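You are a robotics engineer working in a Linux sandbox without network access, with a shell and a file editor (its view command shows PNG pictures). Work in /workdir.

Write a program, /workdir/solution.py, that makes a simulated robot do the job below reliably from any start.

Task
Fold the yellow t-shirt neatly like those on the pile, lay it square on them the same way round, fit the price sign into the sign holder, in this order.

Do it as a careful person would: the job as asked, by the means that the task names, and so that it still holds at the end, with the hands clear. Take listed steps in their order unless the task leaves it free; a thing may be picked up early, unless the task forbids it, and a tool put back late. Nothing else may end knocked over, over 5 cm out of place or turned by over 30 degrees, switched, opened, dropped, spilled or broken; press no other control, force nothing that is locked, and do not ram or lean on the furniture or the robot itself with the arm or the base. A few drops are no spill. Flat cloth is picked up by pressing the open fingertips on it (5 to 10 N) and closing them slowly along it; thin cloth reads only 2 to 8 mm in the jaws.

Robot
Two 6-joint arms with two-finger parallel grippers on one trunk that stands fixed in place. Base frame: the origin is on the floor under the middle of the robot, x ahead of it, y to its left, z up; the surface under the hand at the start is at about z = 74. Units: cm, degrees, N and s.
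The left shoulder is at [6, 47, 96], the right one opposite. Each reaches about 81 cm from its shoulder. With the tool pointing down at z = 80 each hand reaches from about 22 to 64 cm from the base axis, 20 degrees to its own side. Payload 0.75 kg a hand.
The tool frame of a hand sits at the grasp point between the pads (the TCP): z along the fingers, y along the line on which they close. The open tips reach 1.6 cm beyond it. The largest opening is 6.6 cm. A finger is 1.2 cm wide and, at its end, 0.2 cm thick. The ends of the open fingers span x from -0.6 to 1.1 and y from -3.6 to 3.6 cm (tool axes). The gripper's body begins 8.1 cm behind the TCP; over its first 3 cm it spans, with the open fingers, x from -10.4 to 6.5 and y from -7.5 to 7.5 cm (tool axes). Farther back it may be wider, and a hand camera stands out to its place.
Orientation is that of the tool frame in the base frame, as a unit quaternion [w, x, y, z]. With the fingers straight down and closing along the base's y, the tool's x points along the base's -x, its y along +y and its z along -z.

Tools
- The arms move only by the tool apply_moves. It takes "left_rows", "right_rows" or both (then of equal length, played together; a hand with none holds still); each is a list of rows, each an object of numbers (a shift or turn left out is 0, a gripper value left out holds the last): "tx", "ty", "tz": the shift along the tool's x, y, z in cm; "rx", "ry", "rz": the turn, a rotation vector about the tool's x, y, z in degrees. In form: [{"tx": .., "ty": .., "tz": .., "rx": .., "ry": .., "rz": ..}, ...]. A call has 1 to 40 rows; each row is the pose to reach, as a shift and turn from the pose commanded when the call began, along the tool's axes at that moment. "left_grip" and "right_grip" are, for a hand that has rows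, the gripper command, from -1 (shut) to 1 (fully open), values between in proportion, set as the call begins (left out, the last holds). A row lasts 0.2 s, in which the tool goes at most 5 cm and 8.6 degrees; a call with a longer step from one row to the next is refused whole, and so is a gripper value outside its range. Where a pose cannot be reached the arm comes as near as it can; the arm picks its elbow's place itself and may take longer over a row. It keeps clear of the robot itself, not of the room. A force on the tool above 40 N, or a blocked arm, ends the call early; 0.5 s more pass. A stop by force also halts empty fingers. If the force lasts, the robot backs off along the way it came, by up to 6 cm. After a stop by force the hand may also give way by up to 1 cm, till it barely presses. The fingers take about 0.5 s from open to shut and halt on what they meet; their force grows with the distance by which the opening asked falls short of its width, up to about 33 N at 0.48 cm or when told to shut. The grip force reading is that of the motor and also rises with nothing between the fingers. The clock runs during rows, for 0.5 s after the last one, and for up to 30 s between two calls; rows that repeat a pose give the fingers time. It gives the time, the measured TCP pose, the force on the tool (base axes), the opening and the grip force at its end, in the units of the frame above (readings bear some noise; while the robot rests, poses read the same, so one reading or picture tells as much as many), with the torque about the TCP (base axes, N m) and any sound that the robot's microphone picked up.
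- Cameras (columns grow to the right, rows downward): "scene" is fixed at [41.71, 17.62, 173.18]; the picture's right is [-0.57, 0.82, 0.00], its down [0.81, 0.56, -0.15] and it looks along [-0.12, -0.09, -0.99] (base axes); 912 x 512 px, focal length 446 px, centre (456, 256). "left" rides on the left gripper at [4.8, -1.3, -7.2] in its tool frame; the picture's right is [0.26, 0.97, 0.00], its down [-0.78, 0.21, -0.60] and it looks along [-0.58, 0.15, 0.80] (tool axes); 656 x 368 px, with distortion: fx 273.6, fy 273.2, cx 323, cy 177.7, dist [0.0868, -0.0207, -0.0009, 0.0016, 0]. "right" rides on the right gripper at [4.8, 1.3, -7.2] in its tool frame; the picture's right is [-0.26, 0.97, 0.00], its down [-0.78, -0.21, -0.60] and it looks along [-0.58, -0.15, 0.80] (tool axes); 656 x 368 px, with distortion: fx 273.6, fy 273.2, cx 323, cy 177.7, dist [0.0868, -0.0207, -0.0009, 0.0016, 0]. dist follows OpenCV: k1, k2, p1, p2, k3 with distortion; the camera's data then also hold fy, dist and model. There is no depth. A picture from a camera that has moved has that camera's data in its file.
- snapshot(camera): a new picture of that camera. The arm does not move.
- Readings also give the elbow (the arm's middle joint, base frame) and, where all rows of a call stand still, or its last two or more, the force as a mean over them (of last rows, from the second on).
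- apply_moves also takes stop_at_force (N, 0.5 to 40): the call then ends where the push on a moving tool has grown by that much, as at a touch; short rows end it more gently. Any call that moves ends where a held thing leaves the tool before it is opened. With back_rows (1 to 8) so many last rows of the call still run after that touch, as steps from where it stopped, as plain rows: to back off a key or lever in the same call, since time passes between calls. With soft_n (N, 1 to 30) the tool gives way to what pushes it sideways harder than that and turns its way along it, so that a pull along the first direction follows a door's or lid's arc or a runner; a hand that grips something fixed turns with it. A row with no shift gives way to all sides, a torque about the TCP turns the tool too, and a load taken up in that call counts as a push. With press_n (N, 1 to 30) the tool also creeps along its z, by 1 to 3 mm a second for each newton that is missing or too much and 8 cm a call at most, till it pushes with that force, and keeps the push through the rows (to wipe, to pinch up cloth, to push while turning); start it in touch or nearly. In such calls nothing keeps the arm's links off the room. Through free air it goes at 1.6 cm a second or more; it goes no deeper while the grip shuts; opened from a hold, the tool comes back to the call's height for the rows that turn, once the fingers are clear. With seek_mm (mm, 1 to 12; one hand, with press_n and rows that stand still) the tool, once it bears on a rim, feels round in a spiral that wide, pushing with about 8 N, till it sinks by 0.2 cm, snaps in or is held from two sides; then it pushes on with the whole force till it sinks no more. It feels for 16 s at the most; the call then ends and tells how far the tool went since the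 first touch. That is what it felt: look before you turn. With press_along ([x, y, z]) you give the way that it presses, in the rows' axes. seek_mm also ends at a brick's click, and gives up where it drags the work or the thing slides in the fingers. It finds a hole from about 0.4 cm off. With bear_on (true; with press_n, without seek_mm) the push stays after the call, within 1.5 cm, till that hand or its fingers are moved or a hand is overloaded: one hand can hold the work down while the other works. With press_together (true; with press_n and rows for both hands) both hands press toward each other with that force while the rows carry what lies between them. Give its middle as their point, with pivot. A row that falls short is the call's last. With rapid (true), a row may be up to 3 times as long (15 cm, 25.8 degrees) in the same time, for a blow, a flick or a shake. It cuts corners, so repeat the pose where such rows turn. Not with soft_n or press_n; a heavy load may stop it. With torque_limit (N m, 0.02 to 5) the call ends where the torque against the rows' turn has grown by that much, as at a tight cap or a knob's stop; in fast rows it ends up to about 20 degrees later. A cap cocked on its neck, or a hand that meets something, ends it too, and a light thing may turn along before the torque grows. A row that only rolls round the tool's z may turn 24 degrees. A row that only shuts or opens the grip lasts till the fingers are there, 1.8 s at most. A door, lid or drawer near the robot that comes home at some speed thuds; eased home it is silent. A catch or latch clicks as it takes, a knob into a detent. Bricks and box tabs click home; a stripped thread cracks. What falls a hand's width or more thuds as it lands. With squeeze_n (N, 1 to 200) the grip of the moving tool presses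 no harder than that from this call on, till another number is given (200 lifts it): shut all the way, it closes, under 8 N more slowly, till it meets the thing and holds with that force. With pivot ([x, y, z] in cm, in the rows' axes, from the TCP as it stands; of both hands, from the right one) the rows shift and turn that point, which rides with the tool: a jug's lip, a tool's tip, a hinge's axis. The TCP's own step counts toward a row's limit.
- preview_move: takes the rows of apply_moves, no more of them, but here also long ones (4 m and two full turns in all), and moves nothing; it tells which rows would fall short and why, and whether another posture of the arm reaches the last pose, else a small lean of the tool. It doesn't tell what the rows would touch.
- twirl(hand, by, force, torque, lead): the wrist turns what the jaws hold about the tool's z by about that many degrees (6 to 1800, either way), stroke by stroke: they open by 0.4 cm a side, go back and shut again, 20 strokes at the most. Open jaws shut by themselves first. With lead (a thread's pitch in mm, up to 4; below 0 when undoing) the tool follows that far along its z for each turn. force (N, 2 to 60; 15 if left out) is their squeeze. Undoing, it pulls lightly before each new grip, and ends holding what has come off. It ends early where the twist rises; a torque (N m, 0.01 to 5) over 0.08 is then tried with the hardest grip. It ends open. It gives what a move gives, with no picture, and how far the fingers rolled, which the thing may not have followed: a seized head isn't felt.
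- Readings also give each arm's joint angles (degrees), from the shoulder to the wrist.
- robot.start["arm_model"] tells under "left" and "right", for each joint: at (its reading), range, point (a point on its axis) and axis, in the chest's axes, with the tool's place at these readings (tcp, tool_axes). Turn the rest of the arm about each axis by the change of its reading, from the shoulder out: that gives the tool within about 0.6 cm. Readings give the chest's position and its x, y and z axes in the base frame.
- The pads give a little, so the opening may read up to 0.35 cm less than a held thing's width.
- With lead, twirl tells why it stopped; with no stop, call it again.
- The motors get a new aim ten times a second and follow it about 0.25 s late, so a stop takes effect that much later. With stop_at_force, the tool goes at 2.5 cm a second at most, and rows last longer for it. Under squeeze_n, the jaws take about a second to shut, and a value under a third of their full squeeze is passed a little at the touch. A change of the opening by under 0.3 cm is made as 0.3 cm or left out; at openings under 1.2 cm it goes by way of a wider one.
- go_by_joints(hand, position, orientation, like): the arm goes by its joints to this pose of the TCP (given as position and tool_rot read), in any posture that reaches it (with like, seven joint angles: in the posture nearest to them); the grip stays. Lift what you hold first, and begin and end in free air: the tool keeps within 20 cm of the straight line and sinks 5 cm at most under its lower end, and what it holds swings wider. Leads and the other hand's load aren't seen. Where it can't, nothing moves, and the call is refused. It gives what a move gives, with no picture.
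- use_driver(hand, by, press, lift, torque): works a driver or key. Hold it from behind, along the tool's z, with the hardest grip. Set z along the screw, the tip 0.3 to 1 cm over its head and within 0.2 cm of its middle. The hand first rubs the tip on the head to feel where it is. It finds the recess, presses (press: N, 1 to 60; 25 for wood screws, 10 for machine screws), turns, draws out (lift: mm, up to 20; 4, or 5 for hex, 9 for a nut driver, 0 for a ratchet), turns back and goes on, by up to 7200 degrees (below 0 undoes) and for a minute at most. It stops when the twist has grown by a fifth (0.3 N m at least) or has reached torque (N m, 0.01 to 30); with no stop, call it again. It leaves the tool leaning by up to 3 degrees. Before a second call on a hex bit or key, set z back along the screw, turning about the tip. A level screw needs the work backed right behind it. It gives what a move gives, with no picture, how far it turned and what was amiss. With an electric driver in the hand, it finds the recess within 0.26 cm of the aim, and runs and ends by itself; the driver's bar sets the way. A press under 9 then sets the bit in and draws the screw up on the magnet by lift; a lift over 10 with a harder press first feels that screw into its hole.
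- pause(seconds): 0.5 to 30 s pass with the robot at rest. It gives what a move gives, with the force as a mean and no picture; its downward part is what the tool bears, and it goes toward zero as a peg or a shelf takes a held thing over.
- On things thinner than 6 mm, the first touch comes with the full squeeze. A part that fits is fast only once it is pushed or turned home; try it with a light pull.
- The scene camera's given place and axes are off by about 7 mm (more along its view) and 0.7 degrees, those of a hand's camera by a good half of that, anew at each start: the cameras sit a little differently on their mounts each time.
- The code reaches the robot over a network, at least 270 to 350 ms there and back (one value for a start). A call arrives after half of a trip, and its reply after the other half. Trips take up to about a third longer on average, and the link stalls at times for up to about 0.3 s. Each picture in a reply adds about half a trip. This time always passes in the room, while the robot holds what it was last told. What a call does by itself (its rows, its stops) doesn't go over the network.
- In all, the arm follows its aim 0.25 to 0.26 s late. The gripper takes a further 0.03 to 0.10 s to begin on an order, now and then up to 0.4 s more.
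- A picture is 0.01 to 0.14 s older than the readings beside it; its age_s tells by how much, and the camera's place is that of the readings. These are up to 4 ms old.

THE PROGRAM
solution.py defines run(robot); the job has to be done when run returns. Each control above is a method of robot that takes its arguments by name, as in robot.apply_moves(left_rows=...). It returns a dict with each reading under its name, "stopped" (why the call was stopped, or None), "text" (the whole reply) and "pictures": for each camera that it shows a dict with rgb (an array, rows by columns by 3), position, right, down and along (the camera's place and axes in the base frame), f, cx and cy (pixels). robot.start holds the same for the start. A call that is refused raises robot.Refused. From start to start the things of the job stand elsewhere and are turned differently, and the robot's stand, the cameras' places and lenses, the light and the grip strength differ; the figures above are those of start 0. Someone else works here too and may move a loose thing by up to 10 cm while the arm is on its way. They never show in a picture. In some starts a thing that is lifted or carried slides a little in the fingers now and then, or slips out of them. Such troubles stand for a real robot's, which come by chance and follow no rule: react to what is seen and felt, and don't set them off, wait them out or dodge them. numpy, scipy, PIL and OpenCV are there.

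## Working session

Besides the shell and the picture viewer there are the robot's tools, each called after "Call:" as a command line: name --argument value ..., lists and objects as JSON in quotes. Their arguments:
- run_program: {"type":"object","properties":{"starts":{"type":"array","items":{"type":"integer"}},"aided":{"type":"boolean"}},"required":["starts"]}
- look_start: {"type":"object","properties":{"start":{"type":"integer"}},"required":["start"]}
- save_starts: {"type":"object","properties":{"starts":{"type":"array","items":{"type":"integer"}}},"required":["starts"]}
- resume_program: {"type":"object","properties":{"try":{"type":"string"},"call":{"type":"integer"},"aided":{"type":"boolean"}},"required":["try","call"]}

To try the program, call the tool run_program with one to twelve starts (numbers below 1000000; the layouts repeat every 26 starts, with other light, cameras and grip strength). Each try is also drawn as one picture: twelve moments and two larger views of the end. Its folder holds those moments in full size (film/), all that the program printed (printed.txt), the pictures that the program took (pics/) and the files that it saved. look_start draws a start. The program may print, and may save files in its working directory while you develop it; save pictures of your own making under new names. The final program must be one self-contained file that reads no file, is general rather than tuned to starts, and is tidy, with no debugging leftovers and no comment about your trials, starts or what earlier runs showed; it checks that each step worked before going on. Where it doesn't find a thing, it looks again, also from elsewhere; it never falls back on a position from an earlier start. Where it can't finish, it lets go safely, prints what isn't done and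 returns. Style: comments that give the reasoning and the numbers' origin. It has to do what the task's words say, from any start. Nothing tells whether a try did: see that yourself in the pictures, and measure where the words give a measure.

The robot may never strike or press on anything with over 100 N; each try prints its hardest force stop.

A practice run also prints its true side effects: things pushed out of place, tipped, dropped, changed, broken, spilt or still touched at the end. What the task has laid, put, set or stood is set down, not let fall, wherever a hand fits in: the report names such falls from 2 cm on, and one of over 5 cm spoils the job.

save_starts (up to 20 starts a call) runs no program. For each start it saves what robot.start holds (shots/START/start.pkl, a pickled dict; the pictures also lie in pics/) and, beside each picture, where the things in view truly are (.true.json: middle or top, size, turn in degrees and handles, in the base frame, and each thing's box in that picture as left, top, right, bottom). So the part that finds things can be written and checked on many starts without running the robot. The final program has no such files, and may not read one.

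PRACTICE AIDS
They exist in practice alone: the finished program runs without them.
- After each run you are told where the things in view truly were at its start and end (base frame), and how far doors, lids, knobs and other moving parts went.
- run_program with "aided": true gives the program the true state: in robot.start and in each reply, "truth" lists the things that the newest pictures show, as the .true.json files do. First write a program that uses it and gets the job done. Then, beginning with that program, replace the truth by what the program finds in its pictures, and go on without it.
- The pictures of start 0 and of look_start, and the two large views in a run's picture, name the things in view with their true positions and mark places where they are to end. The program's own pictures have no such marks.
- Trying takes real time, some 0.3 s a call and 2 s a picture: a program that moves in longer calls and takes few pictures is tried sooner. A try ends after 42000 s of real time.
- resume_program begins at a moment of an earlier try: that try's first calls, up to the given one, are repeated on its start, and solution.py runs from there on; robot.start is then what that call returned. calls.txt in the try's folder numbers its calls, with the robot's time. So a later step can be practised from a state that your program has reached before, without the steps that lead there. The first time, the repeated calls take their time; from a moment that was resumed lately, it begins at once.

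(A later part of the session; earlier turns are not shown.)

```bash
cd /workdir; cat src/p1.py src/p2.py
```

```text
"""Fold the yellow t-shirt, lay it on the pile, then fit the price sign into its holder.

Units are cm, degrees and N, in the base frame. A "heading" is an angle about the vertical,
0 being straight ahead.
"""
import copy

import cv2
import numpy as np
from scipy import ndimage
from scipy.optimize import least_squares, minimize
from scipy.spatial.transform import Rotation as Rot

TABLE = 74.0
HANDS = ("left", "right")
SHOULDER = {"left": np.array([6.0, 47.0, 96.0]), "right": np.array([6.0, -47.0, 96.0])}
UP = np.array([0.0, 0.0, 1.0])
TIP = 1.6                       # the fingertips' reach beyond the TCP

# Sizes of the things, as measured on them.
PILE_LONG, PILE_WIDE, PILE_TOP = 22.9, 18.9, 78.2
BODY_WIDE = 31.0                # the shirt from side seam to side seam
SIGN_WIDE, SIGN_THICK, SIGN_HIGH = 5.0, 1.2, 5.0
HOLDER_LONG, HOLDER_WIDE, HOLDER_TOP = 8.1, 4.3, 76.0
SLOT_LONG, SLOT_WIDE, SLOT_FLOOR = 5.3, 1.5, 74.6
MAY_STAY = (3.0, 15.0)          # a pile moved and turned by less is safely within 5 cm and 30 degrees


class Trouble(Exception):
    """A step did not work; the message says what was seen or felt."""


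# ---------------------------------------------------------------- geometry

def vec(*values):
    return np.array(values, float)


def at(point, z):
    """The point moved to height z."""
    return vec(point[0], point[1], z)


def unit(v):
    return v / np.linalg.norm(v)


def way(heading):
    return vec(np.cos(np.radians(heading)), np.sin(np.radians(heading)), 0)


def heading_of(v):
    return np.degrees(np.arctan2(v[1], v[0]))


def wrap(angle):
    return (angle + 180) % 360 - 180


def nearest_turn(angle, target, period=180):
    """The angle, plus whole periods, that is nearest to the target."""
    return angle + period * round((target - angle) / period)


def ramp(x, zero, one):
    return np.clip((x - zero) / (one - zero), 0, 1)


class Place:
    """A point on the table with a heading: the frame in which a flat thing is described."""

    def __init__(self, origin, heading):
        self.origin, self.heading = at(origin, 0), float(heading)
        self.ahead, self.left = way(heading), way(heading + 90)

    def __call__(self, ahead, left=0.0, z=0.0):
        return self.origin + self.ahead * ahead + self.left * left + UP * z

    def to_base(self, points):
        return self.origin + points @ np.array([self.ahead, self.left, UP])

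    def to_own(self, points):
        return (points - self.origin) @ np.array([self.ahead, self.left, UP]).T

    def outside(self, points, long, wide):
        """How far points lie outside a rectangle about the origin; negative within it."""
        own = np.abs(self.to_own(points))
        return np.maximum(own[..., 0] - long / 2, own[..., 1] - wide / 2)


# ---------------------------------------------------------------- arms

UPPER_ARM, FOREARM, HAND = 30.59, 30.0, 20.0      # from the robot's arm model


def aim(heading, tilt=0.0):
    """The tool pointing down, then tipped toward the heading; its jaws close level, across it."""
    z = way(heading) * np.sin(np.radians(tilt)) - UP * np.cos(np.radians(tilt))
    y = way(heading + 90)
    return Rot.from_matrix(np.stack([np.cross(y, z), y, z], 1))


def bearing(hand, point):
    return heading_of(point - SHOULDER[hand])


def distance(hand, points):
    return np.linalg.norm((points - SHOULDER[hand])[..., :2], axis=-1)


def reach(z, tilt=None):
    """How far from its shoulder a hand gets at height z, with that tilt or else with the best.

    The shoulder's stop leaves the elbow 30.23 out and at z = 100.65 at the lowest.
    """
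    if tilt is None:
        return 30.23 + np.sqrt(np.maximum((FOREARM + HAND) ** 2 - (z - 100.65) ** 2, 0))
    t = np.radians(tilt)
    return 30.23 + HAND * np.sin(t) + np.sqrt(np.maximum(FOREARM ** 2 - (z + HAND * np.cos(t) - 100.65) ** 2, 0))


def forearm(hand, point, turn):
    """For a pose of the tool: the reach to spare (cm) and the direction of the forearm."""
    wrist = point - HAND * turn.apply(UP) - SHOULDER[hand]
    out, span = np.hypot(*wrist[:2]), np.linalg.norm(wrist)
    rise = np.arctan2(wrist[2], out)
    straight = UPPER_ARM + FOREARM
    spare = straight - span if rise > np.radians(8.75) else FOREARM - np.hypot(out - 30.23, wrist[2] - 4.65)
    span = min(span, straight - 0.01)
    rise += np.arccos((UPPER_ARM ** 2 + span ** 2 - FOREARM ** 2) / (2 * UPPER_ARM * span))
    return spare, unit(wrist - UPPER_ARM * (unit(at(wrist, 0)) * np.cos(rise) + UP * np.sin(rise)))


def posture(hand, point, turn):
    """The reach to spare (cm) and the bend of the wrist (degrees, below 0 if bent upward)."""
    spare, direction = forearm(hand, point, turn)
    along = turn.apply(UP)
    bend = np.degrees(np.arccos(np.clip(direction @ along, -1, 1)))
    return spare, np.copysign(bend, np.cross(direction, along) @ way(bearing(hand, point) + 90))


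def swung(pose, pivot, axis, angle):
    turn = Rot.from_rotvec(axis * angle, degrees=True)
    return pivot + turn.apply(pose[0] - pivot), turn * pose[1]


def rolled(hand, pose, angle):
    """The pose after a turn of the forearm about its length."""
    return swung(pose, pose[0] - HAND * pose[1].apply(UP), forearm(hand, *pose)[1], angle)


def true_pose(hand, read, errors):
    """Where a tool is that is read at a pose, given the errors (waist, forearm, x, y) of its arm."""
    point, turn = swung(rolled(hand, read, errors[1]), SHOULDER[hand], UP, errors[0])
    return point + at(errors[2:], 0), turn


def read_pose(hand, true, errors):
    return rolled(hand, swung((true[0] - at(errors[2:], 0), true[1]), SHOULDER[hand], UP, -errors[0]), -errors[1])


def leaned(hand, point, turn, spare=1.2, least=0.0):
    """The pose, with the tool tipped away from the shoulder just enough to reach the point."""
    axis, options = way(bearing(hand, point) - 90), []
    for lean in np.arange(least, 125, 1.5):
        option = Rot.from_rotvec(axis * lean, degrees=True) * turn
        room, bend = posture(hand, point, option)
        if bend < 114:                            # the wrist's stop is at 126
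            if room >= spare:
                return point, option
            options.append((room, lean, option))
    return point, max(options)[2]


def radial(hand, point, least=0.0, twist=0.0):
    """The easiest pose at a point: the tool in the arm's own plane, twisted about its length."""
    return leaned(hand, point, aim(bearing(hand, point) + twist), least=least)


def touching(point, heading, tilt):
    """The pose in which both fingertips rest on a surface at that point."""
    turn = aim(heading, tilt)
    return point - TIP * turn.apply(UP) + UP * 0.5 * np.sin(np.radians(tilt)), turn


def level(hand, point, closing, least=0.0):
    """Heading and tilt for fingertips resting at a point, the jaws closing about along a heading.

    Beyond 50 degrees of tilt the hand's camera would touch the surface.
    """
    options = []
    for off in (0, 10, -10, 20, -20, 30, -30, 45, -45, 60, -60, 75, -75, 90):
        heading = nearest_turn(closing + off - 90, bearing(hand, point))
        for tilt in np.arange(least, 48, 2.5):
            spare, bend = posture(hand, *touching(point, heading, tilt))
            if spare >= 1 and abs(bend) > 12:
                return heading, tilt
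            options.append((spare, heading, tilt))
    return max(options)[1:]


def between(hand, a, b, share):
    """A pose on the way from a to b. Lean and twist are blended as seen from the arm's plane,
    for a nearly straight wrist that has to lean sideways makes the forearm roll over."""
    def parts(point, turn):
        own = Rot.from_euler("z", -bearing(hand, point), degrees=True) * turn * aim(0).inv()
        x, y, z = own.apply(UP)
        lean = vec(-y, x, 0) * np.arccos(np.clip(z, -1, 1)) / max(np.hypot(x, y), 1e-9)
        return lean + UP * (Rot.from_rotvec(lean).inv() * own).as_rotvec()[2]

    point = a[0] + (b[0] - a[0]) * share
    mixed = parts(*a) * (1 - share) + parts(*b) * share
    return point, (Rot.from_euler("z", bearing(hand, point), degrees=True) * Rot.from_rotvec(at(mixed, 0))
                   * Rot.from_rotvec(UP * mixed[2]) * aim(0))


class Arms:
    """Moves the hands through poses (point, rotation) given in the base frame."""

    def __init__(self, robot):
        self.robot, self.reply = robot, robot.start
        self.errors = {hand: np.zeros(4) for hand in HANDS}
        self.aimed = {hand: self.pose(hand) for hand in HANDS}

    def reading(self, hand):
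        w, x, y, z = self.reply[hand + "_tool_rot"]
        return np.array(self.reply[hand + "_position"], float), Rot.from_quat([x, y, z, w])

    def pose(self, hand):
        return true_pose(hand, self.reading(hand), self.errors[hand])

    def told(self, hand, pose):
        return read_pose(hand, pose, self.errors[hand])

    def set_errors(self, hand, errors):
        self.aimed[hand] = true_pose(hand, self.told(hand, self.aimed[hand]), errors)
        self.errors[hand] = errors

    def lag(self, hand):
        """Where the hand is, less where it is told to be: the soft joints trail and sag."""
        return self.pose(hand)[0] - self.aimed[hand][0]

    def opening(self, hand):
        return self.reply[hand + "_opening"]

    def play(self, rows, jaws=None, **options):
        """One row for each pose, jaws being openings in cm. True if all rows ran to their end."""
        for first in range(0, len(next(iter(rows.values()))), 40):
            call = {hand + "_grip": float(np.clip(width / 3.3 - 1, -1, 1)) for hand, width in (jaws or {}).items()}
            for hand, poses in rows.items():
                origin, axes = self.told(hand, self.aimed[hand])
                steps = [[*axes.inv().apply(point - origin), *(axes.inv() * turn).as_rotvec(degrees=True)]
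                         for point, turn in (self.told(hand, pose) for pose in poses[first:first + 40])]
                call[hand + "_rows"] = [dict(zip(("tx", "ty", "tz", "rx", "ry", "rz"), np.round(step, 3).tolist()))
                                        for step in steps]
            self.reply = self.robot.apply_moves(**call, **options)
            cut = bool(self.reply["stopped"]) or "out of reach" in self.reply["text"]
            for hand, poses in rows.items():
                self.aimed[hand] = poses[first:first + 40][-1]
            self.note(rows)  #DEV
            for hand in rows:
                if cut or "press_n" in options:
                    self.aimed[hand] = self.pose(hand)
            if cut:
                return False
        return True

    def cut_up(self, routes, step, keep_in_reach):
        rows = {hand: [] for hand in routes}
        last = dict(self.aimed)
        for goals in zip(*routes.values()):
            goals = dict(zip(routes, goals))
            # A row may turn by 8.6 degrees at most.
            count = max(max(np.linalg.norm(point - last[hand][0]) / step,
                            np.degrees((last[hand][1].inv() * turn).magnitude()) / 7.5)
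                        for hand, (point, turn) in goals.items())
            count = max(1, int(np.ceil(count - 1e-6)))
            for hand, goal in goals.items():
                for i in range(1, count):
                    pose = between(hand, last[hand], goal, i / count)
                    short = keep_in_reach and posture(hand, *pose)[0] < 0.8
                    rows[hand].append(leaned(hand, *pose, spare=0.8) if short else pose)
                rows[hand].append(goal)
            last.update(goals)
        return rows

    def move(self, routes, jaws=None, step=4.5, hold=0, **options):
        """Take each hand along its list of poses, in rows of that step, then hold for some rows."""
        rows = self.cut_up(self.cut_up(routes, step, True), step, False)
        return self.play({hand: poses + poses[-1:] * hold for hand, poses in rows.items()}, jaws, **options)

    def go(self, hand, *poses, jaws=None, **options):
        return self.move({hand: poses}, None if jaws is None else {hand: jaws}, **options)

    def settle(self, hand, pose, tries=3, **options):
        """Go to a pose, then aim past it by as much as the hand trails."""
        self.go(hand, pose, **options)
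        for _ in range(tries):
            miss = pose[0] - self.pose(hand)[0]
            if np.linalg.norm(miss) < 0.15:
                break
            self.go(hand, (self.aimed[hand][0] + 0.8 * miss, pose[1]), hold=1)

    def touch_down(self, poses, jaws):
        """Bring the open fingertips from above to where they just touch, at these poses."""
        self.move({hand: [leaned(hand, point + UP * height, turn, 0.6) for height in (7, 2.4)]
                   for hand, (point, turn) in poses.items()}, dict.fromkeys(poses, jaws))
        self.move({hand: [(point - at(self.lag(hand), -0.3), turn)] for hand, (point, turn) in poses.items()}, step=0.8)

    def set_jaws(self, jaws, **options):
        return self.play({hand: [self.aimed[hand]] for hand in jaws}, jaws, **options)

    def pressing(self, hand, force):
        """The options for a call that presses straight down."""
        return {"press_n": force, "press_along": self.aimed[hand][1].inv().apply(-UP).tolist()}

    def jump(self, hand, pose, bend=90):
        """Go by the joints, elbow up and forearm unrolled; this also frees a locked, straight arm."""
        point, turn = self.told(hand, pose)
        x, y, z, w = turn.as_quat().tolist()
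        waist = bearing(hand, pose[0]) * (1 if hand == "right" else -1)
        self.reply = self.robot.go_by_joints(hand=hand, position=point.tolist(), orientation=[w, x, y, z],
                                             like=[float(waist), 0, 0, 90, 0, bend, 0])
        self.aimed[hand] = self.pose(hand) if self.reply["stopped"] else pose
        self.note([hand])  #DEV

    def park(self, hands=HANDS):
        """Lift the hands and swing them out to the sides, out of the scene camera's view."""
        lifts = {hand: [leaned(hand, at(self.aimed[hand][0], max(self.aimed[hand][0][2], 96)), self.aimed[hand][1])]
                 for hand in hands if self.pose(hand)[0][2] < 95}
        if lifts:
            self.move(lifts)
        for hand in hands:
            self.jump(hand, radial(hand, SHOULDER[hand] + way(30 if hand == "left" else -30) * 30 + UP * 14))

    def approach(self, hand, pose):
        """Come from the parking place to a pose well above the table."""
        self.jump(hand, pose, posture(hand, *pose)[1])
```

```bash
cd /workdir; cat src/p3.py
```

```text
# ---------------------------------------------------------------- pictures

class Camera:
    """The camera of a picture, shifted and turned from where the picture says it is."""

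    def __init__(self, picture, shift=np.zeros(3), turn=Rot.identity()):
        self.position = np.array(picture["position"], float) + shift
        self.axes = turn.apply([picture["right"], picture["down"], picture["along"]])
        self.focal = vec(picture["f"], picture.get("fy", picture["f"]))
        self.centre = vec(picture["cx"], picture["cy"])
        self.dist = picture.get("dist")

    def project(self, points):
        own = (points - self.position) @ self.axes.T
        xy = own[..., :2] / np.maximum(own[..., 2:], 1e-3)
        if self.dist is not None:
            k1, k2, p1, p2, k3 = self.dist
            x, y = xy[..., 0], xy[..., 1]
            r2 = np.minimum(x * x + y * y, 3.0)       # the model folds back beyond the picture
            radial = 1 + k1 * r2 + k2 * r2 ** 2 + k3 * r2 ** 3
            xy = np.stack([x * radial + 2 * p1 * x * y + p2 * (r2 + 2 * x * x),
                           y * radial + p1 * (r2 + 2 * y * y) + 2 * p2 * x * y], -1)
        return xy * self.focal + self.centre


class View(Camera):
    """A picture, sorted into the colours of the job."""

    def __init__(self, picture, shift=np.zeros(3), turn=Rot.identity()):
        super().__init__(picture, shift, turn)
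        # Colour ratios are taken relative to the green table's, which cancels the camera's
        # colour cast and most of the shadows.
        rgb = cv2.GaussianBlur(picture["rgb"].astype(np.float32), (0, 0), 0.7)
        r, g, b = np.moveaxis(np.log(rgb + 4), -1, 0)
        ratios = np.stack([r - g, b - g, g], -1)
        greenish = (r - g < -0.1) & (b - g < -0.05) & (rgb[..., 1] > 50)
        table_colour = np.median(ratios[greenish], axis=0) if greenish.mean() > 0.02 else vec(-0.19, -0.25, 4.8)
        red, blue, light = np.moveaxis(ratios - table_colour, -1, 0).astype(np.float32)
        # Clusters as (red, blue): table (0, 0), cloth (0.4, -0.4), holder (0.7, -0.05), sign and
        # robot (0.3, 0.2), the print's mountain (0.1, 0.6) and sun (1.05, -0.15).
        neutral = ramp(blue + 0.5 * red, 0.08, 0.26) * ramp(red, 0.60, 0.45) * ramp(blue - red, 0.45, 0.30)
        self.maps = {
            "table": ramp(red, 0.26, 0.10) * ramp(red, -0.26, -0.16) * ramp(blue, 0.20, 0.10),
            "cloth": ramp(red, 0.12, 0.30) * ramp(blue + 1.3 * np.maximum(red - 0.42, 0), -0.05, -0.25),
            "holder": ramp(red, 0.25, 0.55) * ramp(blue, -0.32, -0.20) * ramp(light, -0.15, -0.35),
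            "grey": neutral * ramp(light, 0.25, 0.05),
            "sign": ramp(red, 0.06, 0.24) * ramp(red, 0.60, 0.45) * ramp(blue, -0.15, -0.02) * ramp(light, -0.1, -0.4),
            "mountain": ramp(blue, 0.35, 0.50) * ramp(light, -1.0, -0.8),
            "sun": ramp(red, 0.75, 0.90) * ramp(light, -0.65, -0.50),
            "dark": ramp(light, 0.2, -1.8),
            "light": light,
        }

    def sample(self, colour, points):
        """How much the picture shows of a colour at these points; NaN where they are out of view."""
        uv = self.project(points)
        return ndimage.map_coordinates(self.maps[colour], [uv[..., 1], uv[..., 0]], order=1, cval=np.nan)

    def sees(self, points):
        return ~np.isnan(self.sample("table", points))


class Chart:
    """A grid over the ground that the arms can reach, to see pictures as from straight above."""
    STEP = 0.25
    POINTS = np.stack(np.meshgrid(np.arange(15, 95, STEP), np.arange(-50, 75, STEP), 0.0, indexing="ij"), -1)[:, :, 0]

    @classmethod
    def of(cls, view, colour, z):
        return view.sample(colour, cls.POINTS + UP * z)

    @classmethod
    def cells(cls, points):
        cells = np.round((points - cls.POINTS[0, 0])[..., :2] / cls.STEP).astype(np.int32)
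        return np.clip(cells, 0, np.array(cls.POINTS.shape[:2], np.int32) - 1)

    @classmethod
    def read(cls, chart, points):
        return chart[tuple(np.moveaxis(cls.cells(points), -1, 0))]

    @classmethod
    def blobs(cls, mask, least):
        """The connected parts of at least that area (cm2), each as its points, largest first."""
        labels, count = ndimage.label(mask)
        sizes = np.bincount(labels.ravel(), minlength=count + 1) * cls.STEP ** 2
        return [cls.POINTS[labels == k] for k in np.argsort(-sizes) if k and sizes[k] >= least]


class Outline:
    """The edge of an upright prism, to be matched against the edge of a colour in a picture.

    corners run counter-clockwise in the thing's own frame. A side that faces the camera ends in
    the picture at the thing's foot, any other at its top.
    """

    def __init__(self, colour, corners, foot, top, closed=True, spacing=0.5):
        corners = np.array(corners, float)
        points, normals = [], []
        for a, b in list(zip(corners, np.roll(corners, -1, 0)))[:None if closed else -1]:
            count = max(1, round(np.linalg.norm(b - a) / spacing))
            points += [[*(a + (b - a) * (i + 0.5) / count), 0] for i in range(count)]
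            normals += [unit(vec(b[1] - a[1], a[0] - b[0], 0))] * count
        self.colour, self.foot, self.top = colour, foot, top
        self.corners, self.points, self.normals = np.pad(corners, ((0, 0), (0, 1))), np.array(points), np.array(normals)

    def edge(self, view, place):
        """Points along the edge as the camera sees it, and the outward directions there."""
        points = place.to_base(self.points)
        normals = place.to_base(self.normals) - place.origin
        points[:, 2] = np.where(np.sum((view.position - points) * normals, -1) > 0, self.foot, self.top)
        return points, normals

    def contrast(self, view, place, band):
        """Per edge point, the colour's share just inside minus just outside; NaN if unseen."""
        points, normals = self.edge(view, place)
        steps = np.array([-1, -0.6, -0.2, 0.2, 0.6, 1])[:, None, None] * band
        shares = view.sample(self.colour, points + normals * steps)
        return shares[:3].mean(0) - shares[3:].mean(0)

    def match(self, view, place, band):
        """The share of the edge that is in view, and its mean contrast there."""
        contrast = self.contrast(view, place, band)
        seen = ~np.isnan(contrast)
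        return seen.mean(), contrast[seen].mean() if seen.any() else 0.0


class Block(Outline):
    """The outline of a small box, whose upright edges are a large part of what is seen."""

    def edge(self, view, place):
        rays = np.vstack([place.to_base(self.corners + UP * z) for z in (self.foot, self.top)]) - view.position
        level = view.position + rays * (self.top - view.position[2]) / rays[:, 2:]
        hull = level[cv2.convexHull(level[:, :2].astype(np.float32), returnPoints=False).ravel()]
        sides = np.roll(hull, -1, 0) - hull
        lengths = np.linalg.norm(sides, axis=1)
        along = (np.arange(len(self.points)) + 0.5) / len(self.points) * lengths.sum()
        side = np.searchsorted(np.cumsum(lengths), along)
        ahead = sides[side] / lengths[side, None]
        return hull[side] + ahead * (along - (np.cumsum(lengths) - lengths)[side])[:, None], np.cross(ahead, UP)


def descend(cost, start, steps):
    start = np.array(start, float)
    simplex = np.vstack([start, start + np.diag(steps)])
    return minimize(cost, start, method="Nelder-Mead",
                    options={"initial_simplex": simplex, "xatol": 0.01, "fatol": 0.01})


def fit(view, outlines, guesses, bands):
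    """The place, near one of the guesses, where the outlines match best; bands narrow in turn."""
    def cost(x, band):
        return -sum(np.nansum(outline.contrast(view, Place(x, x[2]), band)) for outline in outlines)

    size = np.linalg.norm(outlines[0].points, axis=1).mean()
    found = sorted(([*guess.origin[:2], guess.heading] for guess in guesses), key=lambda x: cost(x, bands[0]))[:4]
    for band in bands:
        fits = [descend(lambda x: cost(x, band), x, [band, band, np.degrees(band / size)]) for x in found]
        found = [min(fits, key=lambda result: result.fun).x]
    return Place(found[0], found[0][2])


def box(long, wide):
    return [(-long / 2, -wide / 2), (long / 2, -wide / 2), (long / 2, wide / 2), (-long / 2, wide / 2)]


def mirrored(right_half):
    return right_half + [(ahead, -left) for ahead, left in right_half[::-1]]


def print_outlines(neck, z):
    """The sun and the blue mountain on the chest, for a shirt with its neck points that far ahead."""
    sun = [(neck - 12 + 1.5 * np.cos(a), -2.35 + 1.5 * np.sin(a)) for a in np.arange(12) * np.pi / 6]
    mountain = [(neck - 17.2, 0.3), (neck - 15.3, -0.6), (neck - 13, 1.0), (neck - 13, 2.4), (neck - 17.2, 5.2)]
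    return [Outline("sun", sun, z, z), Outline("mountain", mountain, z, z)]


# A folded shirt from above, about the middle of its box, collar ahead.
FOLDED = mirrored([(-11, -4), (-10.3, -8.4), (0, -8.9), (8.8, -9), (9.6, -6.9), (11, -5.1), (9.9, -2)])
PILE_LOOK = [Outline("cloth", FOLDED, TABLE + 1, PILE_TOP - 0.3), *print_outlines(11, PILE_TOP)]
# The spread shirt's lower half, about the middle of its hem.
FLAT_LOOK = [Outline("cloth", [(20, 15.5), (0, 15.5), (0, -15.5), (20, -15.5)], TABLE, TABLE + 0.4, closed=False)]
# The shirt doubled across, about the middle of that fold: the fold, the shoulders, the print.
DOUBLED_LOOK = [Outline("cloth", [(6, 15.5), (0, 15.5), (0, -15.5), (6, -15.5)], TABLE, TABLE + 1, closed=False),
                Outline("cloth", mirrored([(17, -15), (19.3, -8), (21.5, -5), (20.5, -2)]), TABLE, TABLE + 0.7, closed=False),
                *print_outlines(21.5, TABLE + 1)]
HOLDER_LOOK = [Block("holder", box(HOLDER_LONG, HOLDER_WIDE), TABLE + 0.5, HOLDER_TOP, spacing=0.25)]
# The lower half of the standing sign mirrors the table's green.
SIGN_LOOK = [Block("sign", box(SIGN_WIDE, SIGN_THICK), TABLE + SIGN_HIGH / 2, TABLE + SIGN_HIGH, spacing=0.2)]
FALLEN_SIGN_LOOK = [Block("sign", box(SIGN_WIDE, SIGN_HIGH), TABLE + SIGN_THICK / 2, TABLE + SIGN_THICK, spacing=0.3)]


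def fingertip_offset(view, empty, tip, along):
    """Where a picture shows the shut fingers' tip, less where it is read; None if it is hidden.

    The fingers are the grey wedge that the picture without hands doesn't show.
    """
    ray = tip - view.position
    place = Place(tip, heading_of(along - ray * along[2] / ray[2]))
    steps = np.arange(-6, 6, 0.1)
    own = np.stack(np.meshgrid(steps, steps, tip[2], indexing="ij"), -1)[:, :, 0]
    points = place.to_base(own)
    labels, count = ndimage.label(ndimage.binary_opening(view.sample("grey", points) - empty.sample("grey", points) > 0.4))
    if not count:
        return None
    wedge = own[labels == np.bincount(labels.ravel())[1:].argmax() + 1]
    back = wedge[:, 0].max() - wedge[:, 0]
    end = wedge[back < 0.25].mean(0)
    # The wedge widens by 0.9 cm for each cm; the gripper's body, if it hides the tip, is blunt.
    widths = [np.ptp(wedge[back < depth, 1]) for depth in (0.55, 1.55)]
    if widths[0] > 1.3 or not 0.8 < widths[1] < 3 or not view.sees(place(end[0] + 1, end[1], tip[2])[None])[0]:
        return None
    return place(end[0] + 0.3, end[1]) - place.origin


def fit_errors(picture, sightings):
    """The errors of the scene camera (shift, turn) and of both arms, from sightings of fingertips.

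    A sighting is (hand, pose as read, the tip's pixel). An arm's waist and forearm are read
    wrongly by angles that cancel at the tip when the tool points down, 64 cm from the waist's
    axis and 20 cm from the forearm's; with a straight wrist the tip is up to 3 cm off.
    """
    def misfit(x):
        camera = Camera(picture, x[:3], Rot.from_rotvec(x[3:6], degrees=True))
        errors = dict(zip(HANDS, x[6:].reshape(2, 4)))
        terms = [x[:6] / vec(0.6, 0.6, 1.0, 0.6, 0.6, 0.6)]
        for waist, roll, dx, dy in errors.values():
            terms.append([waist / 1.3, (roll + 3.2 * waist) / 0.6, dx / 0.3, dy / 0.3])
        for hand, read, pixel in sightings:
            point, turn = true_pose(hand, read, errors[hand])
            tip = point + TIP * turn.apply(UP)
            off = (camera.project(tip) - pixel) / camera.focal * (camera.position - tip)[2] / 0.15
            terms.append(off / (1 + off @ off / 9) ** 0.25)       # a stray sighting counts less
        return np.concatenate(terms)

    x = least_squares(misfit, np.zeros(14)).x
    return (x[:3], Rot.from_rotvec(x[3:6], degrees=True)), dict(zip(HANDS, x[6:].reshape(2, 4)))


# ---------------------------------------------------------------- finding things

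def table_top(view, z=TABLE):
    """The part of the chart at height z that has the table behind it."""
    green = Chart.blobs(Chart.of(view, "table", z) > 0.5, 30)
    mask = np.zeros(Chart.POINTS.shape[:2], np.uint8)
    if green:
        cells = Chart.cells(np.vstack([part for part in green if len(part) > len(green[0]) / 8]))
        cv2.fillConvexPoly(mask, cv2.convexHull(cells[:, ::-1].copy()), 1)
    return mask > 0


def best_small_thing(view, looks, blobs, band):
    """Fit each look to each blob. Gives the place and look that stand out best, or None."""
    found = []
    for blob in blobs:
        for look in looks:
            place = fit(view, look, [Place(blob.mean(0), heading) for heading in range(0, 180, 15)], (2 * band, band))
            seen, contrast = look[0].match(view, place, 2 * band)
            points, normals = look[0].edge(view, place)
            on_table = np.nanmean(view.sample("table", points + normals)) if seen else 0
            if seen > 0.7 and contrast > 0.48 and on_table > 0.4:
                found.append((contrast + 0.3 * on_table, place, look))
    return max(found, key=lambda option: option[0])[1:] if found else None


def find_holder(view):
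    brown = ndimage.binary_opening(Chart.of(view, "holder", HOLDER_TOP) > 0.5) & table_top(view, HOLDER_TOP)
    brown &= distance("right", Chart.POINTS) < 85
    blobs = [blob for blob in Chart.blobs(brown, 8) if len(blob) * Chart.STEP ** 2 < 70]
    found = best_small_thing(view, [HOLDER_LOOK], blobs, 0.4)
    return found and Place(found[0].origin, nearest_turn(found[0].heading, 90))


def find_sign(view, holder):
    """The sign's place and whether it stands; None if it isn't seen."""
    dark = (Chart.of(view, "sign", TABLE + 4) > 0.5) & ndimage.binary_erosion(table_top(view, TABLE + 4), iterations=2)
    dark &= (holder.outside(Chart.POINTS, HOLDER_LONG, HOLDER_WIDE) > 0) & (distance("right", Chart.POINTS) < 85)
    blobs = [blob for blob in Chart.blobs(ndimage.binary_opening(dark), 2.5) if len(blob) * Chart.STEP ** 2 < 45]
    found = best_small_thing(view, [SIGN_LOOK, FALLEN_SIGN_LOOK], blobs, 0.35)
    return found and (found[0], found[1] is SIGN_LOOK)


def find_pile(view, near=None):
    """The pile's place, collar ahead: anywhere, or within 12 cm of where it was."""
    cloth = ndimage.binary_fill_holes(Chart.of(view, "cloth", PILE_TOP) > 0.5)
    spots = Chart.POINTS[::8, ::8][ndimage.binary_dilation(cloth, iterations=16)[::8, ::8]]
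    headings = range(-180, 180, 12) if near is None else near.heading + np.arange(-36, 37, 12)
    suns = [blob.mean(0) for blob in Chart.blobs(Chart.of(view, "sun", PILE_TOP) > 0.5, 2) if len(blob) < 300]
    guesses = [Place(sun + way(heading) + 2.35 * way(heading + 90), heading) for sun in suns for heading in headings]
    guesses += [Place(spot, heading) for spot in spots for heading in headings if abs(wrap(heading)) < 50]
    guesses = [guess for guess in guesses if near is None or np.linalg.norm(guess.origin - near.origin) < 12]
    if not guesses:
        return None
    place = fit(view, PILE_LOOK, guesses, (2, 1, 0.5))
    seen, contrast = PILE_LOOK[0].match(view, place, 1)
    return place if seen > 0.3 and contrast > 0.4 else None


def around(place, spread, turn):
    """Places within that many cm and degrees of a place."""
    steps = np.arange(-spread, spread + 0.1, 2)
    return [Place(place(ahead, left), place.heading + angle)
            for ahead in steps for left in steps for angle in np.arange(-turn, turn + 0.1, 6)]


def loose_cloth(view, pile):
    """The points of the table that the loose shirt covers in the picture, or None."""
    cloth = ndimage.binary_opening(ndimage.binary_fill_holes(Chart.of(view, "cloth", TABLE) > 0.5), iterations=2)
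    hidden = np.zeros(cloth.shape, np.uint8)
    corners = np.pad(box(PILE_LONG + 2, PILE_WIDE + 2), ((0, 0), (0, 1)))
    rays = np.vstack([pile.to_base(corners + UP * z) for z in (TABLE, PILE_TOP)]) - view.position
    shadow = view.position + rays * (TABLE - view.position[2]) / rays[:, 2:]
    cv2.fillConvexPoly(hidden, cv2.convexHull(Chart.cells(shadow)[:, ::-1].copy()), 1)
    blobs = Chart.blobs(cloth & (hidden == 0) & table_top(view), 25)
    return blobs[0] if blobs else None


def sleeve_ends(cloth):
    """The right and the left sleeve's end: the two points of the cloth that lie farthest apart."""
    hull = cloth[cv2.convexHull(cloth[:, :2].astype(np.float32), returnPoints=False).ravel()]
    gaps = np.linalg.norm(hull[:, None] - hull, axis=-1)
    return sorted(hull[list(np.unravel_index(gaps.argmax(), gaps.shape))], key=lambda end: end[1])
```

```bash
cd /workdir; cat src/p4.py src/p5.py src/dev.py dev/e16.py
```

```text
# ---------------------------------------------------------------- planning

# The shirt is doubled across first. Both long folds then come from one move: it hangs from its
# right crease and is laid on the pile with a turn of direction at the left crease.
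HALF = 21.8                     # from the hem to the cross fold, half the shirt's length
SEAM = 13.8                     # from the middle to the pinches at the side seams
SLEEVE = 22.3                   # from the middle to the pinches at the sleeves' ends
CREASE = 9.3                    # from the middle to the long folds, half the pile's width
NEAR_PINCH, FAR_PINCH = 2.5, 17.8   # from the cross fold to the pinches on the right crease
TRAIL = 27.0                    # the doubled shirt is laid over this way, so that it trails flat


def other(hand):
    return HANDS[1 - HANDS.index(hand)]


def offsets(heading, aheads, lefts):
    """Offsets in a thing's frame as an array that can be added to many origins at once."""
    return np.array([way(heading) * ahead + way(heading + 90) * left for ahead in aheads for left in lefts])[:, None]


class Room:
    """The table and what stands on it: tells where the shirt can be laid and pinched."""
    GRID = np.stack(np.meshgrid(np.arange(20.0, 72), np.arange(-25.0, 52), 0.0, indexing="ij"), -1).reshape(-1, 3)

    def __init__(self, view, holder, sign, pile):
        self.holder, self.sign, self.pile = holder, sign, pile
        table = table_top(view)
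        self.edge = Chart.POINTS[table][:, 0].min()
        self.unseen = ~view.sees(Chart.POINTS + UP * TABLE)
        self.off_table = ~table & ~self.unseen
        cloth = ndimage.binary_dilation(ndimage.binary_fill_holes(Chart.of(view, "cloth", TABLE) > 0.5), iterations=8)
        clutter = table & ~cloth & (Chart.of(view, "table", TABLE) < 0.3) & (self.to_pile(Chart.POINTS) > 2)
        clutter &= (self.to_holder(Chart.POINTS) > 3) & (self.to_sign(Chart.POINTS) > 4)
        clutter = ndimage.binary_opening(clutter, iterations=5)
        self.gaps = ndimage.distance_transform_edt(~clutter) * Chart.STEP if clutter.any() else np.full(table.shape, 99.0)

    def with_pile(self, pile):
        room = copy.copy(self)
        room.pile = pile
        return room

    def to_pile(self, points):
        return self.pile.outside(points, PILE_LONG, PILE_WIDE)

    def to_holder(self, points):
        return self.holder.outside(points, HOLDER_LONG, HOLDER_WIDE)

    def to_sign(self, points):
        return np.linalg.norm((points - self.sign.origin)[..., :2], axis=-1) - SIGN_WIDE / 2

    def to_clutter(self, points):
        return Chart.read(self.gaps, points)

    def height(self, points, margin=0.0):
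        """The top of whatever is at these points, or within the margin of them."""
        return np.select([self.to_clutter(points) <= margin, self.to_sign(points) < margin,
                          self.to_pile(points) < margin, self.to_holder(points) < margin],
                         [TABLE + 10, TABLE + SIGN_HIGH, PILE_TOP, HOLDER_TOP], TABLE)

    def pinch_room(self, hand, points):
        """The room to spare (cm) for a pinch at these points; below 0 there is none."""
        surface = np.where(self.to_pile(points) < 0, PILE_TOP, TABLE)
        out = distance(hand, points)
        back = (SHOULDER[hand] - points) * vec(1, 1, 0) / out[..., None]
        best = -9.0
        for tilt in (0, 20, 30, 40, 47):
            sin, cos = np.sin(np.radians(tilt)), np.cos(np.radians(tilt))
            z = surface + TIP * cos + 0.5 * sin
            spare = reach(z, tilt) + TIP * sin - out - 1.3
            for behind in (8.1, 11.1):            # the gripper's body, 6.5 cm deep, must clear things
                under = points + back * ((behind + TIP) * sin + 6.5 * cos)
                spare = np.where(z + behind * cos - 6.5 * sin < self.height(under, 2.5) + 1, -9, spare)
            best = np.maximum(best, spare)
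        return np.minimum.reduce([best, np.abs(self.to_pile(points)) - 3.5, self.to_holder(points) - 4.5,
                                  self.to_sign(points) - 8, self.to_clutter(points) - 6,
                                  points[..., 0] - self.edge - 3, out - 24])

    def heap_place(self):
        """Where the heap's right sleeve should lie, with the heap to the left of it."""
        body = self.GRID + offsets(0, (-7, 7), (7, 14, 21))
        spare = np.minimum.reduce([self.pinch_room("right", self.GRID), self.to_pile(self.GRID) - 3.5,
                                   self.to_pile(body).min(0), self.to_holder(body).min(0), body[..., 0].min(0) - self.edge])
        cost = np.linalg.norm(self.GRID - vec(self.edge + 12, 14, 0), axis=1) - 5 * np.minimum(spare, 3)
        return self.GRID[(cost + 30 * Chart.read(self.unseen, body).mean(0)).argmin()]

    def flat_place(self):
        """The cost of the best place for the spread shirt, and that place: the middle of its hem."""
        right_room = np.minimum(self.pinch_room("right", self.GRID), self.to_pile(self.GRID) - 3.5)
        seams, right_room, options = self.GRID[right_room > -2], right_room[right_room > -2], []
        for heading in range(-75, 21, 5):
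            u, v = way(heading), way(heading + 90)
            hem = seams + v * SEAM - u * HALF
            body = hem + offsets(heading, (0, 7, 14, 22), (-16, -8, 0, 8, 16))
            overhang = self.edge - body[..., 0].min(0)
            spare = np.minimum.reduce([
                right_room, self.pinch_room("left", seams + 2 * SEAM * v), self.to_pile(body).min(0) - 1,
                self.to_holder(body).min(0) - 1, 8 - overhang,
                self.to_clutter(hem + offsets(heading, (0, 16, 32), (-20, 0, 20))).min(0) - 2,
                self.to_sign(hem + offsets(heading, (22, 31), (-SLEEVE, -10, 0))).min(0) - 8,
                reach(108) - 1 - distance("right", hem - 3 * u - SLEEVE * v),
                reach(82) - distance("left", hem + 30 * u + SLEEVE * v)])
            cost = (-3 * np.minimum(spare, 2.5) - 10 * np.minimum(spare, 0) + 0.5 * np.maximum(overhang, 0)
                    + 6 * Chart.read(self.unseen, body).mean(0) + abs(heading) / 30)
            options.append((cost.min(), heading, Place(hem[cost.argmin()], heading)))
        return min(options)[::2]

    def doubled_place(self, far):
        """Likewise for the doubled shirt, the middle of its fold, if that hand takes the shoulder."""
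        near_room = self.pinch_room(other(far), self.GRID)
        nears, near_room, options = self.GRID[near_room > 0], near_room[near_room > 0], []
        for heading in range(-85, 46, 5):
            u, v = way(heading), way(heading + 90)
            fold = nears + v * CREASE - u * NEAR_PINCH
            shoulder = fold - v * CREASE + u * FAR_PINCH
            body = fold + np.vstack([offsets(heading, (0, 22), (-15, -8, 0, 8, 15)),
                                     offsets(heading, (7, 14), (-22, -15, -8, 0, 8, 15, 22))])
            swept = np.vstack([body, fold + offsets(heading, (TRAIL + 2,), (-20, -10, 0, 10, 20))])
            spares = [near_room, self.pinch_room(far, shoulder), self.to_sign(swept).min(0) - 4,
                      self.to_clutter(swept).min(0) - 2]
            for hand, side in zip(HANDS, (1, -1)):
                seam = fold + v * SEAM * side + u
                spares += [reach(self.height(seam, 3) + 5) - distance(hand, seam), distance(hand, seam) - 20,
                           reach(98) - distance(hand, seam + u * TRAIL), seam[:, 0] - self.edge + 1,
                           self.to_sign(seam) - 10]
            spare = np.minimum.reduce(spares)
            cost = (-3 * np.minimum(spare, 2) - 10 * np.minimum(spare, 0) + 8 * (self.to_pile(body) < 0).mean(0)
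                    + 2 * (self.to_holder(body).min(0) < 2) + 12 * (body[..., 0] < self.edge).mean(0)
                    + 6 * Chart.read(self.unseen, body).mean(0) + abs(heading - self.pile.heading) / 40
                    + 1.5 * (self.to_pile(shoulder) < 0) + 3 * (self.to_pile(nears) < 0))
            options.append((cost.min(), heading, Place(fold[cost.argmin()], heading)))
        return min(options)[::2]

    @staticmethod
    def lay_room(origins, heading, far):
        """The reach to spare for laying the shirt on a pile there, that hand at the collar's end."""
        spares = []
        for hand, along in ((far, FAR_PINCH), (other(far), NEAR_PINCH)):
            for left, longest in ((-CREASE, reach(83, 55)), (11, reach(97.5)), (-5, reach(116))):
                point = origins + way(heading) * (along - PILE_LONG / 2) + way(heading + 90) * left
                spares.append(longest - 0.5 - distance(hand, point))
        return np.minimum.reduce(spares)

    def can_drag(self, goals, heading):
        """Whether the pile gets to these origins, and that heading, without meeting anything."""
        corners = lambda origins, angle: origins + offsets(angle, np.linspace(-11.5, 11.5, 9), np.linspace(-9.5, 9.5, 8))
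        gaps = lambda points: np.minimum.reduce([self.to_holder(points), self.to_sign(points) - 1, self.to_clutter(points)]).min(0)
        least = min(1.2, gaps(corners(self.pile.origin, self.pile.heading))[0])
        free = ~Chart.read(self.off_table, goals + offsets(heading, (-9, 9), (-7, 7))).any(0)
        for share in (0.33, 0.67, 1):
            free &= gaps(corners(self.pile.origin + (goals - self.pile.origin) * share,
                                 self.pile.heading + (heading - self.pile.heading) * share)) >= least
        return free

    def plan(self):
        """The hand for the collar's end, and where the pile has to stand for both hands to reach."""
        shifts = np.stack(np.meshgrid(np.arange(-16.0, 4), np.arange(-14.0, 19), 0.0), -1).reshape(-1, 3)
        goals, options = self.pile.origin + shifts, []
        for far in HANDS:
            for turn in (0, -12, 12, -24, 24):
                heading = self.pile.heading + turn
                effort = np.linalg.norm(shifts, axis=1) * 0.3 + abs(turn) / 12
                effort += 1.0 * (effort > 0) + 2.0 * ((np.linalg.norm(shifts, axis=1) > MAY_STAY[0]) | (abs(turn) > MAY_STAY[1]))
                # A dragged pile ends about 1 cm off its goal.
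                good = (self.lay_room(goals, heading, far) > (effort > 0) * 1.0) & self.can_drag(goals, heading)
                if good.any():
                    best = np.where(good, effort, np.inf).argmin()
                    room = self.with_pile(Place(goals[best], heading))
                    # An arm that comes along the crease is in the other hand's way.
                    crossing = abs(bearing(far, room.pile(6, -CREASE)) - heading)
                    cost = effort[best] + max(30 - crossing, 0) / 6 + room.flat_place()[0] + room.doubled_place(far)[0]
                    options.append((cost, len(options), far, room.pile))
        if not options:
            raise Trouble("there is no place where both hands reach the pile")
        return min(options)[2:]


# ---------------------------------------------------------------- the job

class Job:
    def __init__(self, robot):
        self.robot, self.arms = robot, Arms(robot)
        self.camera_error = ()
        self.holder = self.sign = self.pile = None

    # ------------------------------------------------------------ looking

    def picture(self, camera):
        return self.robot.snapshot(camera=camera)["pictures"][camera]

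    def scene(self):
        return View(self.picture("scene"), *self.camera_error)

    def hand_view(self, hand):
        picture = self.picture(hand)
        (read, read_turn), (true, true_turn) = self.arms.reading(hand), self.arms.pose(hand)
        turn, lens = true_turn * read_turn.inv(), np.array(picture["position"]) - read
        return View(picture, true + turn.apply(lens) - read - lens, turn)

    def calibrate(self):
        """Show the shut fingertips to the scene camera, to make arms and camera agree."""
        arms, picture = self.arms, self.picture("scene")
        empty, sightings = View(picture), []
        # Wrists bent down and up by turns, which tells the forearm's error from the waist's.
        for count, (z, dx, dy, least) in enumerate([(104, 8, 10, 30), (104, -4, 10, 30), (94, -4, 10, 85), (94, 8, 10, 85),
                                                    (98, 2, 14, 85), (108, 2, 7, 60)]):
            if count >= 4 and all(sum(seen[0] == hand for seen in sightings) >= 3 for hand in HANDS):
                break
            axis = empty.axes[2]
            middle = np.clip(empty.position + axis * (z - empty.position[2]) / axis[2], (36, -6, z), (46, 12, z))
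            poses = {}
            for hand, side in zip(HANDS, (1, -1)):
                point = middle + vec(dx, dy * side, 0)
                # Seen from less than 60 degrees off its length, the gripper hides its fingertips.
                tilts = [tilt for tilt in range(least, 90, 5)
                         if aim(bearing(hand, point), tilt).apply(UP) @ unit(point - empty.position) < 0.5]
                poses[hand] = radial(hand, point, min(tilts, default=90))
                if count == 0:
                    arms.approach(hand, poses[hand])
            arms.move({hand: [pose] for hand, pose in poses.items()}, dict.fromkeys(HANDS, 0), hold=2)
            view = self.scene()
            for hand in HANDS:
                point, turn = arms.reading(hand)
                tip = point + TIP * turn.apply(UP)
                offset = fingertip_offset(view, empty, tip, turn.apply(UP))
                log('   sight', hand, tip, offset)  #DEV
                if offset is not None:
                    sightings.append((hand, (point, turn), view.project(tip + offset)))
        self.camera_error, errors = fit_errors(picture, sightings)
        log('CAL', len(sightings), self.camera_error[0], self.camera_error[1].as_rotvec(degrees=True), *errors.values())  #DEV
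        for hand in HANDS:
            arms.set_errors(hand, errors[hand])
        return View(picture, *self.camera_error)

    # ------------------------------------------------------------ the pile

    def drag_pile(self, goal, top):
        """Press the open fingers on the pile and draw it to the goal."""
        arms, pile, options = self.arms, self.pile, []
        for hand in HANDS:
            for spot in np.ndindex(9, 7):
                spot = vec(2 * spot[0] - 8, 2 * spot[1] - 6, top)
                far = max(distance(hand, place.to_base(spot)) for place in (pile, goal))
                options.append((np.hypot(*spot[:2]) + 3 * max(far - 69, 0), hand, *spot))
        _, hand, *spot = min(options)
        turn = wrap(goal.heading - pile.heading)
        start, end = pile(*spot), goal(*spot)
        heading = (bearing(hand, start) + bearing(hand, end) - turn) / 2
        tilt = max(level(hand, start, heading + 90)[1], level(hand, end, heading + turn + 90)[1])
        log('DRAG', hand, spot, start, end, heading, tilt)  #DEV
        arms.approach(hand, radial(hand, at(start, 96)))
        arms.touch_down({hand: touching(start, heading, tilt)}, 6.6)
        arms.play({hand: [arms.aimed[hand]] * 5}, **arms.pressing(hand, 5))
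        origin = arms.aimed[hand][0] - touching(start, heading, tilt)[0]
        route = []
        for share in np.arange(1, 9) / 8:
            tip = Place(pile.origin + (goal.origin - pile.origin) * share, pile.heading + turn * share)(*spot)
            point, rotation = touching(tip, heading + turn * share, tilt)
            route.append((point + origin, rotation))
        arms.go(hand, *route, step=1, hold=2, **arms.pressing(hand, 5))
        arms.go(hand, leaned(hand, arms.aimed[hand][0] + UP * 7, arms.aimed[hand][1]))
        self.picture(hand)  #DEV
        arms.park([hand])

    # ------------------------------------------------------------ the sign

    def sign_grip(self, place):
        """The tool's turn for a sign at that place: in its plane, tipped just enough for the holder."""
        tilt = next((tilt for tilt in range(0, 45, 5)
                     if posture("right", self.holder(0, 0, 84), aim(self.holder.heading, tilt))[0] > 1), 45)
        return aim(nearest_turn(place.heading, bearing("right", place.origin) + 30), tilt)

    def look_down(self, place):
        """The right hand's view of a place, from where its open fingers frame it."""
        turn = self.sign_grip(place)
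        point = at(place.origin, 83.5) + 2 * unit(at(turn.apply([1, 0, 0]), 0))
        self.arms.go("right", leaned("right", point + UP * 3, turn), jaws=6.6)
        self.arms.settle("right", (point, turn), tries=1, step=2, hold=1)
        return self.hand_view("right")

    def refine(self, look, place):
        view = self.look_down(place)
        guesses = [Place(place(ahead, left), place.heading) for ahead in np.arange(-2, 2.1) for left in np.arange(-2, 2.1, 0.5)]
        found = fit(view, look, guesses, (0.6, 0.3, 0.15))
        seen, contrast = look[0].match(view, found, 0.3)
        log('REFINE', place, found, seen, contrast)  #DEV
        return found if seen > 0.5 and contrast > 0.4 else None

    def pick_sign(self, sign):
        arms, turn = self.arms, self.sign_grip(sign)
        arms.settle("right", (sign(0, 0, 81.5), turn), tries=1, step=2, jaws=4)
        arms.settle("right", (arms.aimed["right"][0] - UP * 3.1, turn), tries=0, step=1.5)
        for _ in range(2):
            arms.go("right", (arms.aimed["right"][0] + 0.8 * (sign(0, 0, 78.4) - arms.pose("right")[0]), turn), hold=1)
        arms.set_jaws({"right": 0})
        if not 0.7 < arms.opening("right") < 1.6:
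            raise Trouble("the sign is not between the fingers")
        point, turn = arms.pose("right")
        upright = aim(heading_of(turn.apply([0, 1, 0])) - 90)
        foot = sign(0, 0, TABLE) - point
        foot -= upright.apply([0, 1, 0]) * (foot @ upright.apply([0, 1, 0]))     # the jaws centre it
        return turn.inv().apply(foot), turn.inv() * upright

    def insert_sign(self, slot, foot, upright):
        """Lead the sign into the slot by one corner, which finds it from half a slot's width off."""
        arms = self.arms

        def pose(ahead, left, z, lean):
            turn = Rot.from_rotvec(-lean * (10 * slot.left + 7 * slot.ahead), degrees=True) * aim(slot.heading) * upright.inv()
            return slot(ahead, left, z) - turn.apply(foot), turn

        point, turn = arms.aimed["right"]
        arms.go("right", (point + UP * 4.5, turn), step=2.5)
        arms.settle("right", pose(0.5, -0.6, HOLDER_TOP + 1.3, 1), tries=2, step=3)
        self.picture("right")  #DEV
        arms.play({"right": [arms.aimed["right"]] * 8}, **arms.pressing("right", 4))
        self.picture("right")  #DEV
        for ahead, left, lean in ((0.5, 0.7, 1), (-0.3, 0.4, 1), (0, 0, 0)):
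            point, turn = pose(ahead, left, 0, lean)
            arms.go("right", (at(point, arms.aimed["right"][0][2]), turn), step=0.2, hold=4, **arms.pressing("right", 4))
            self.picture("right")  #DEV
        arms.play({"right": [arms.aimed["right"]] * 5}, **arms.pressing("right", 8))
        point, turn = arms.pose("right")
        return (point + turn.apply(foot))[2]

import time, pickle, sys
_F=open('log.txt','w'); _T0=time.time(); _N=[0]
def log(*a): print(*[np.round(x,2) if isinstance(x,(np.ndarray,float)) else x for x in a],file=_F,flush=True)
Place.__repr__=lambda s:'(%.1f %.1f h%.1f)'%(s.origin[0],s.origin[1],s.heading)
def _note(s,hands):
    L=s.reply; f=sys._getframe(1)
    while isinstance(f.f_locals.get('self'),Arms) and f.f_code.co_name not in('park',): f=f.f_back
    extra=[l[:150] for l in L['text'].split('\n') if l and not l.startswith(('clock','left_','right_','chest','stops so far')) and 'joints allow' not in l]
    log(f"[{_N[0]} {f.f_code.co_name} t={L['clock']} w={time.time()-_T0:.0f}]",' | '.join(f"{h[0]} {np.round(L[h+'_position'],1)} e{np.round(s.lag(h),1)} F{np.round(L[h+'_ft_force']).astype(int)} o{L[h+'_opening']} g{L[h+'_grip_force']} q{np.round(L[h+'_joint angles'][3:]).astype(int)}" for h in hands),extra or '')
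Arms.note=_note
_play=Arms.play
def play(self,rows,*a,**k):
    for h,p in rows.items():
        m=min(posture(h,*q)[0] for q in p)
        if m<0: log('   REACH',_N[0]+1,h,round(m,1))
    return _play(self,rows,*a,**k)
Arms.play=play
TRUTH={}
class Spy:
    def __init__(s,r): s.r=r; s.start=r.start; s.Refused=r.Refused; s.keep(r.start); s.saved=[]; s.last=r.start
    def keep(s,res):
        T={}
        for t in res.get('truth') or []: T.setdefault(t['name'],[]).append(t)
        TRUTH.update(T); return T
    def __getattr__(s,k):
        def f(**a):
            res=getattr(s.r,k)(**a); _N[0]+=1
            if 'left_position' in res: s.last=res
            if k=='snapshot':
                T=s.keep(res); s.saved.append({'n':_N[0],'camera':a['camera'],'truth':T,**{q:v for q,v in s.last.items() if q not in('pictures','truth','text')}}); pickle.dump(s.saved,open('snaps.pkl','wb'))
                log('  snap',_N[0],a['camera'],*([('own',t['own_corners'],t['neck'],t['top_z']) for t in T.get('yellow t-shirt',[])] if a['camera']=='scene' else [(t['centre'],t['yaw'],t['tilt']) for t in T.get('price sign',[])]),*[(t['centre'][:2],t['yaw']+90) for t in T.get('folded yellow t-shirt',[])])
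            return res
        return f
def run(robot):
    try: main(Spy(robot))
    except Exception as e:
        import traceback; log(traceback.format_exc()); print('EXC',repr(e)[:200])
def main(robot):
    j=Job(robot); b=j.arms; b.park(); v=j.calibrate(); b.park()
    j.holder=find_holder(v); sign,_=find_sign(v,j.holder); j.pile=P0=find_pile(v)
    H=vec(*TRUTH['sign holder'][0]['top']); log('FOUND',j.holder,sign,j.pile,'true',H,TRUTH['price sign'][0]['centre'])
    opts=[Place(P0.origin+d,P0.heading+k) for d,k in ((vec(-3,10,0),0),(vec(-8,0,0),-12),(vec(-6,6,0),0),(vec(-2,8,0),-10),(vec(0,8,0),0))]
    ok=lambda g:g.outside(np.array([j.holder(a,c) for a in(-4,4) for c in(-2,2)]),23,19).min()>1 and g.outside(sign.origin,23,19)>4
    G=[g for g in opts if ok(g)][0 if P0.origin[1]<-8 or not ok(opts[1]) else 1 if ok(opts[0]) else 0]
    j.drag_pile(G,PILE_TOP); j.pile=find_pile(j.scene(),G); log('PILE want',G,'got',j.pile)
    j.drag_pile(P0,PILE_TOP); j.pile=find_pile(j.scene(),P0); log('PILE want',P0,'got',j.pile)
    sign,_=find_sign(j.scene(),j.holder)
    b.approach('right',radial('right',j.holder(0,0,96)))
    slot=j.refine(HOLDER_LOOK,j.holder); sign=j.refine(SIGN_LOOK,sign); log('true',H,TRUTH['price sign'][0]['centre'],TRUTH['price sign'][0]['yaw']+180)
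    foot,up=j.pick_sign(sign); log('foot',foot); j.picture('right')
    z=j.insert_sign(slot,foot,up); log('FOOT Z',z); j.picture('right')
    b.set_jaws({'right':3}); p,R=b.aimed['right']; b.go('right',(p+UP*6,R)); j.picture('right'); b.park(['right']); j.scene()
    print('foot z %.2f'%z)
```

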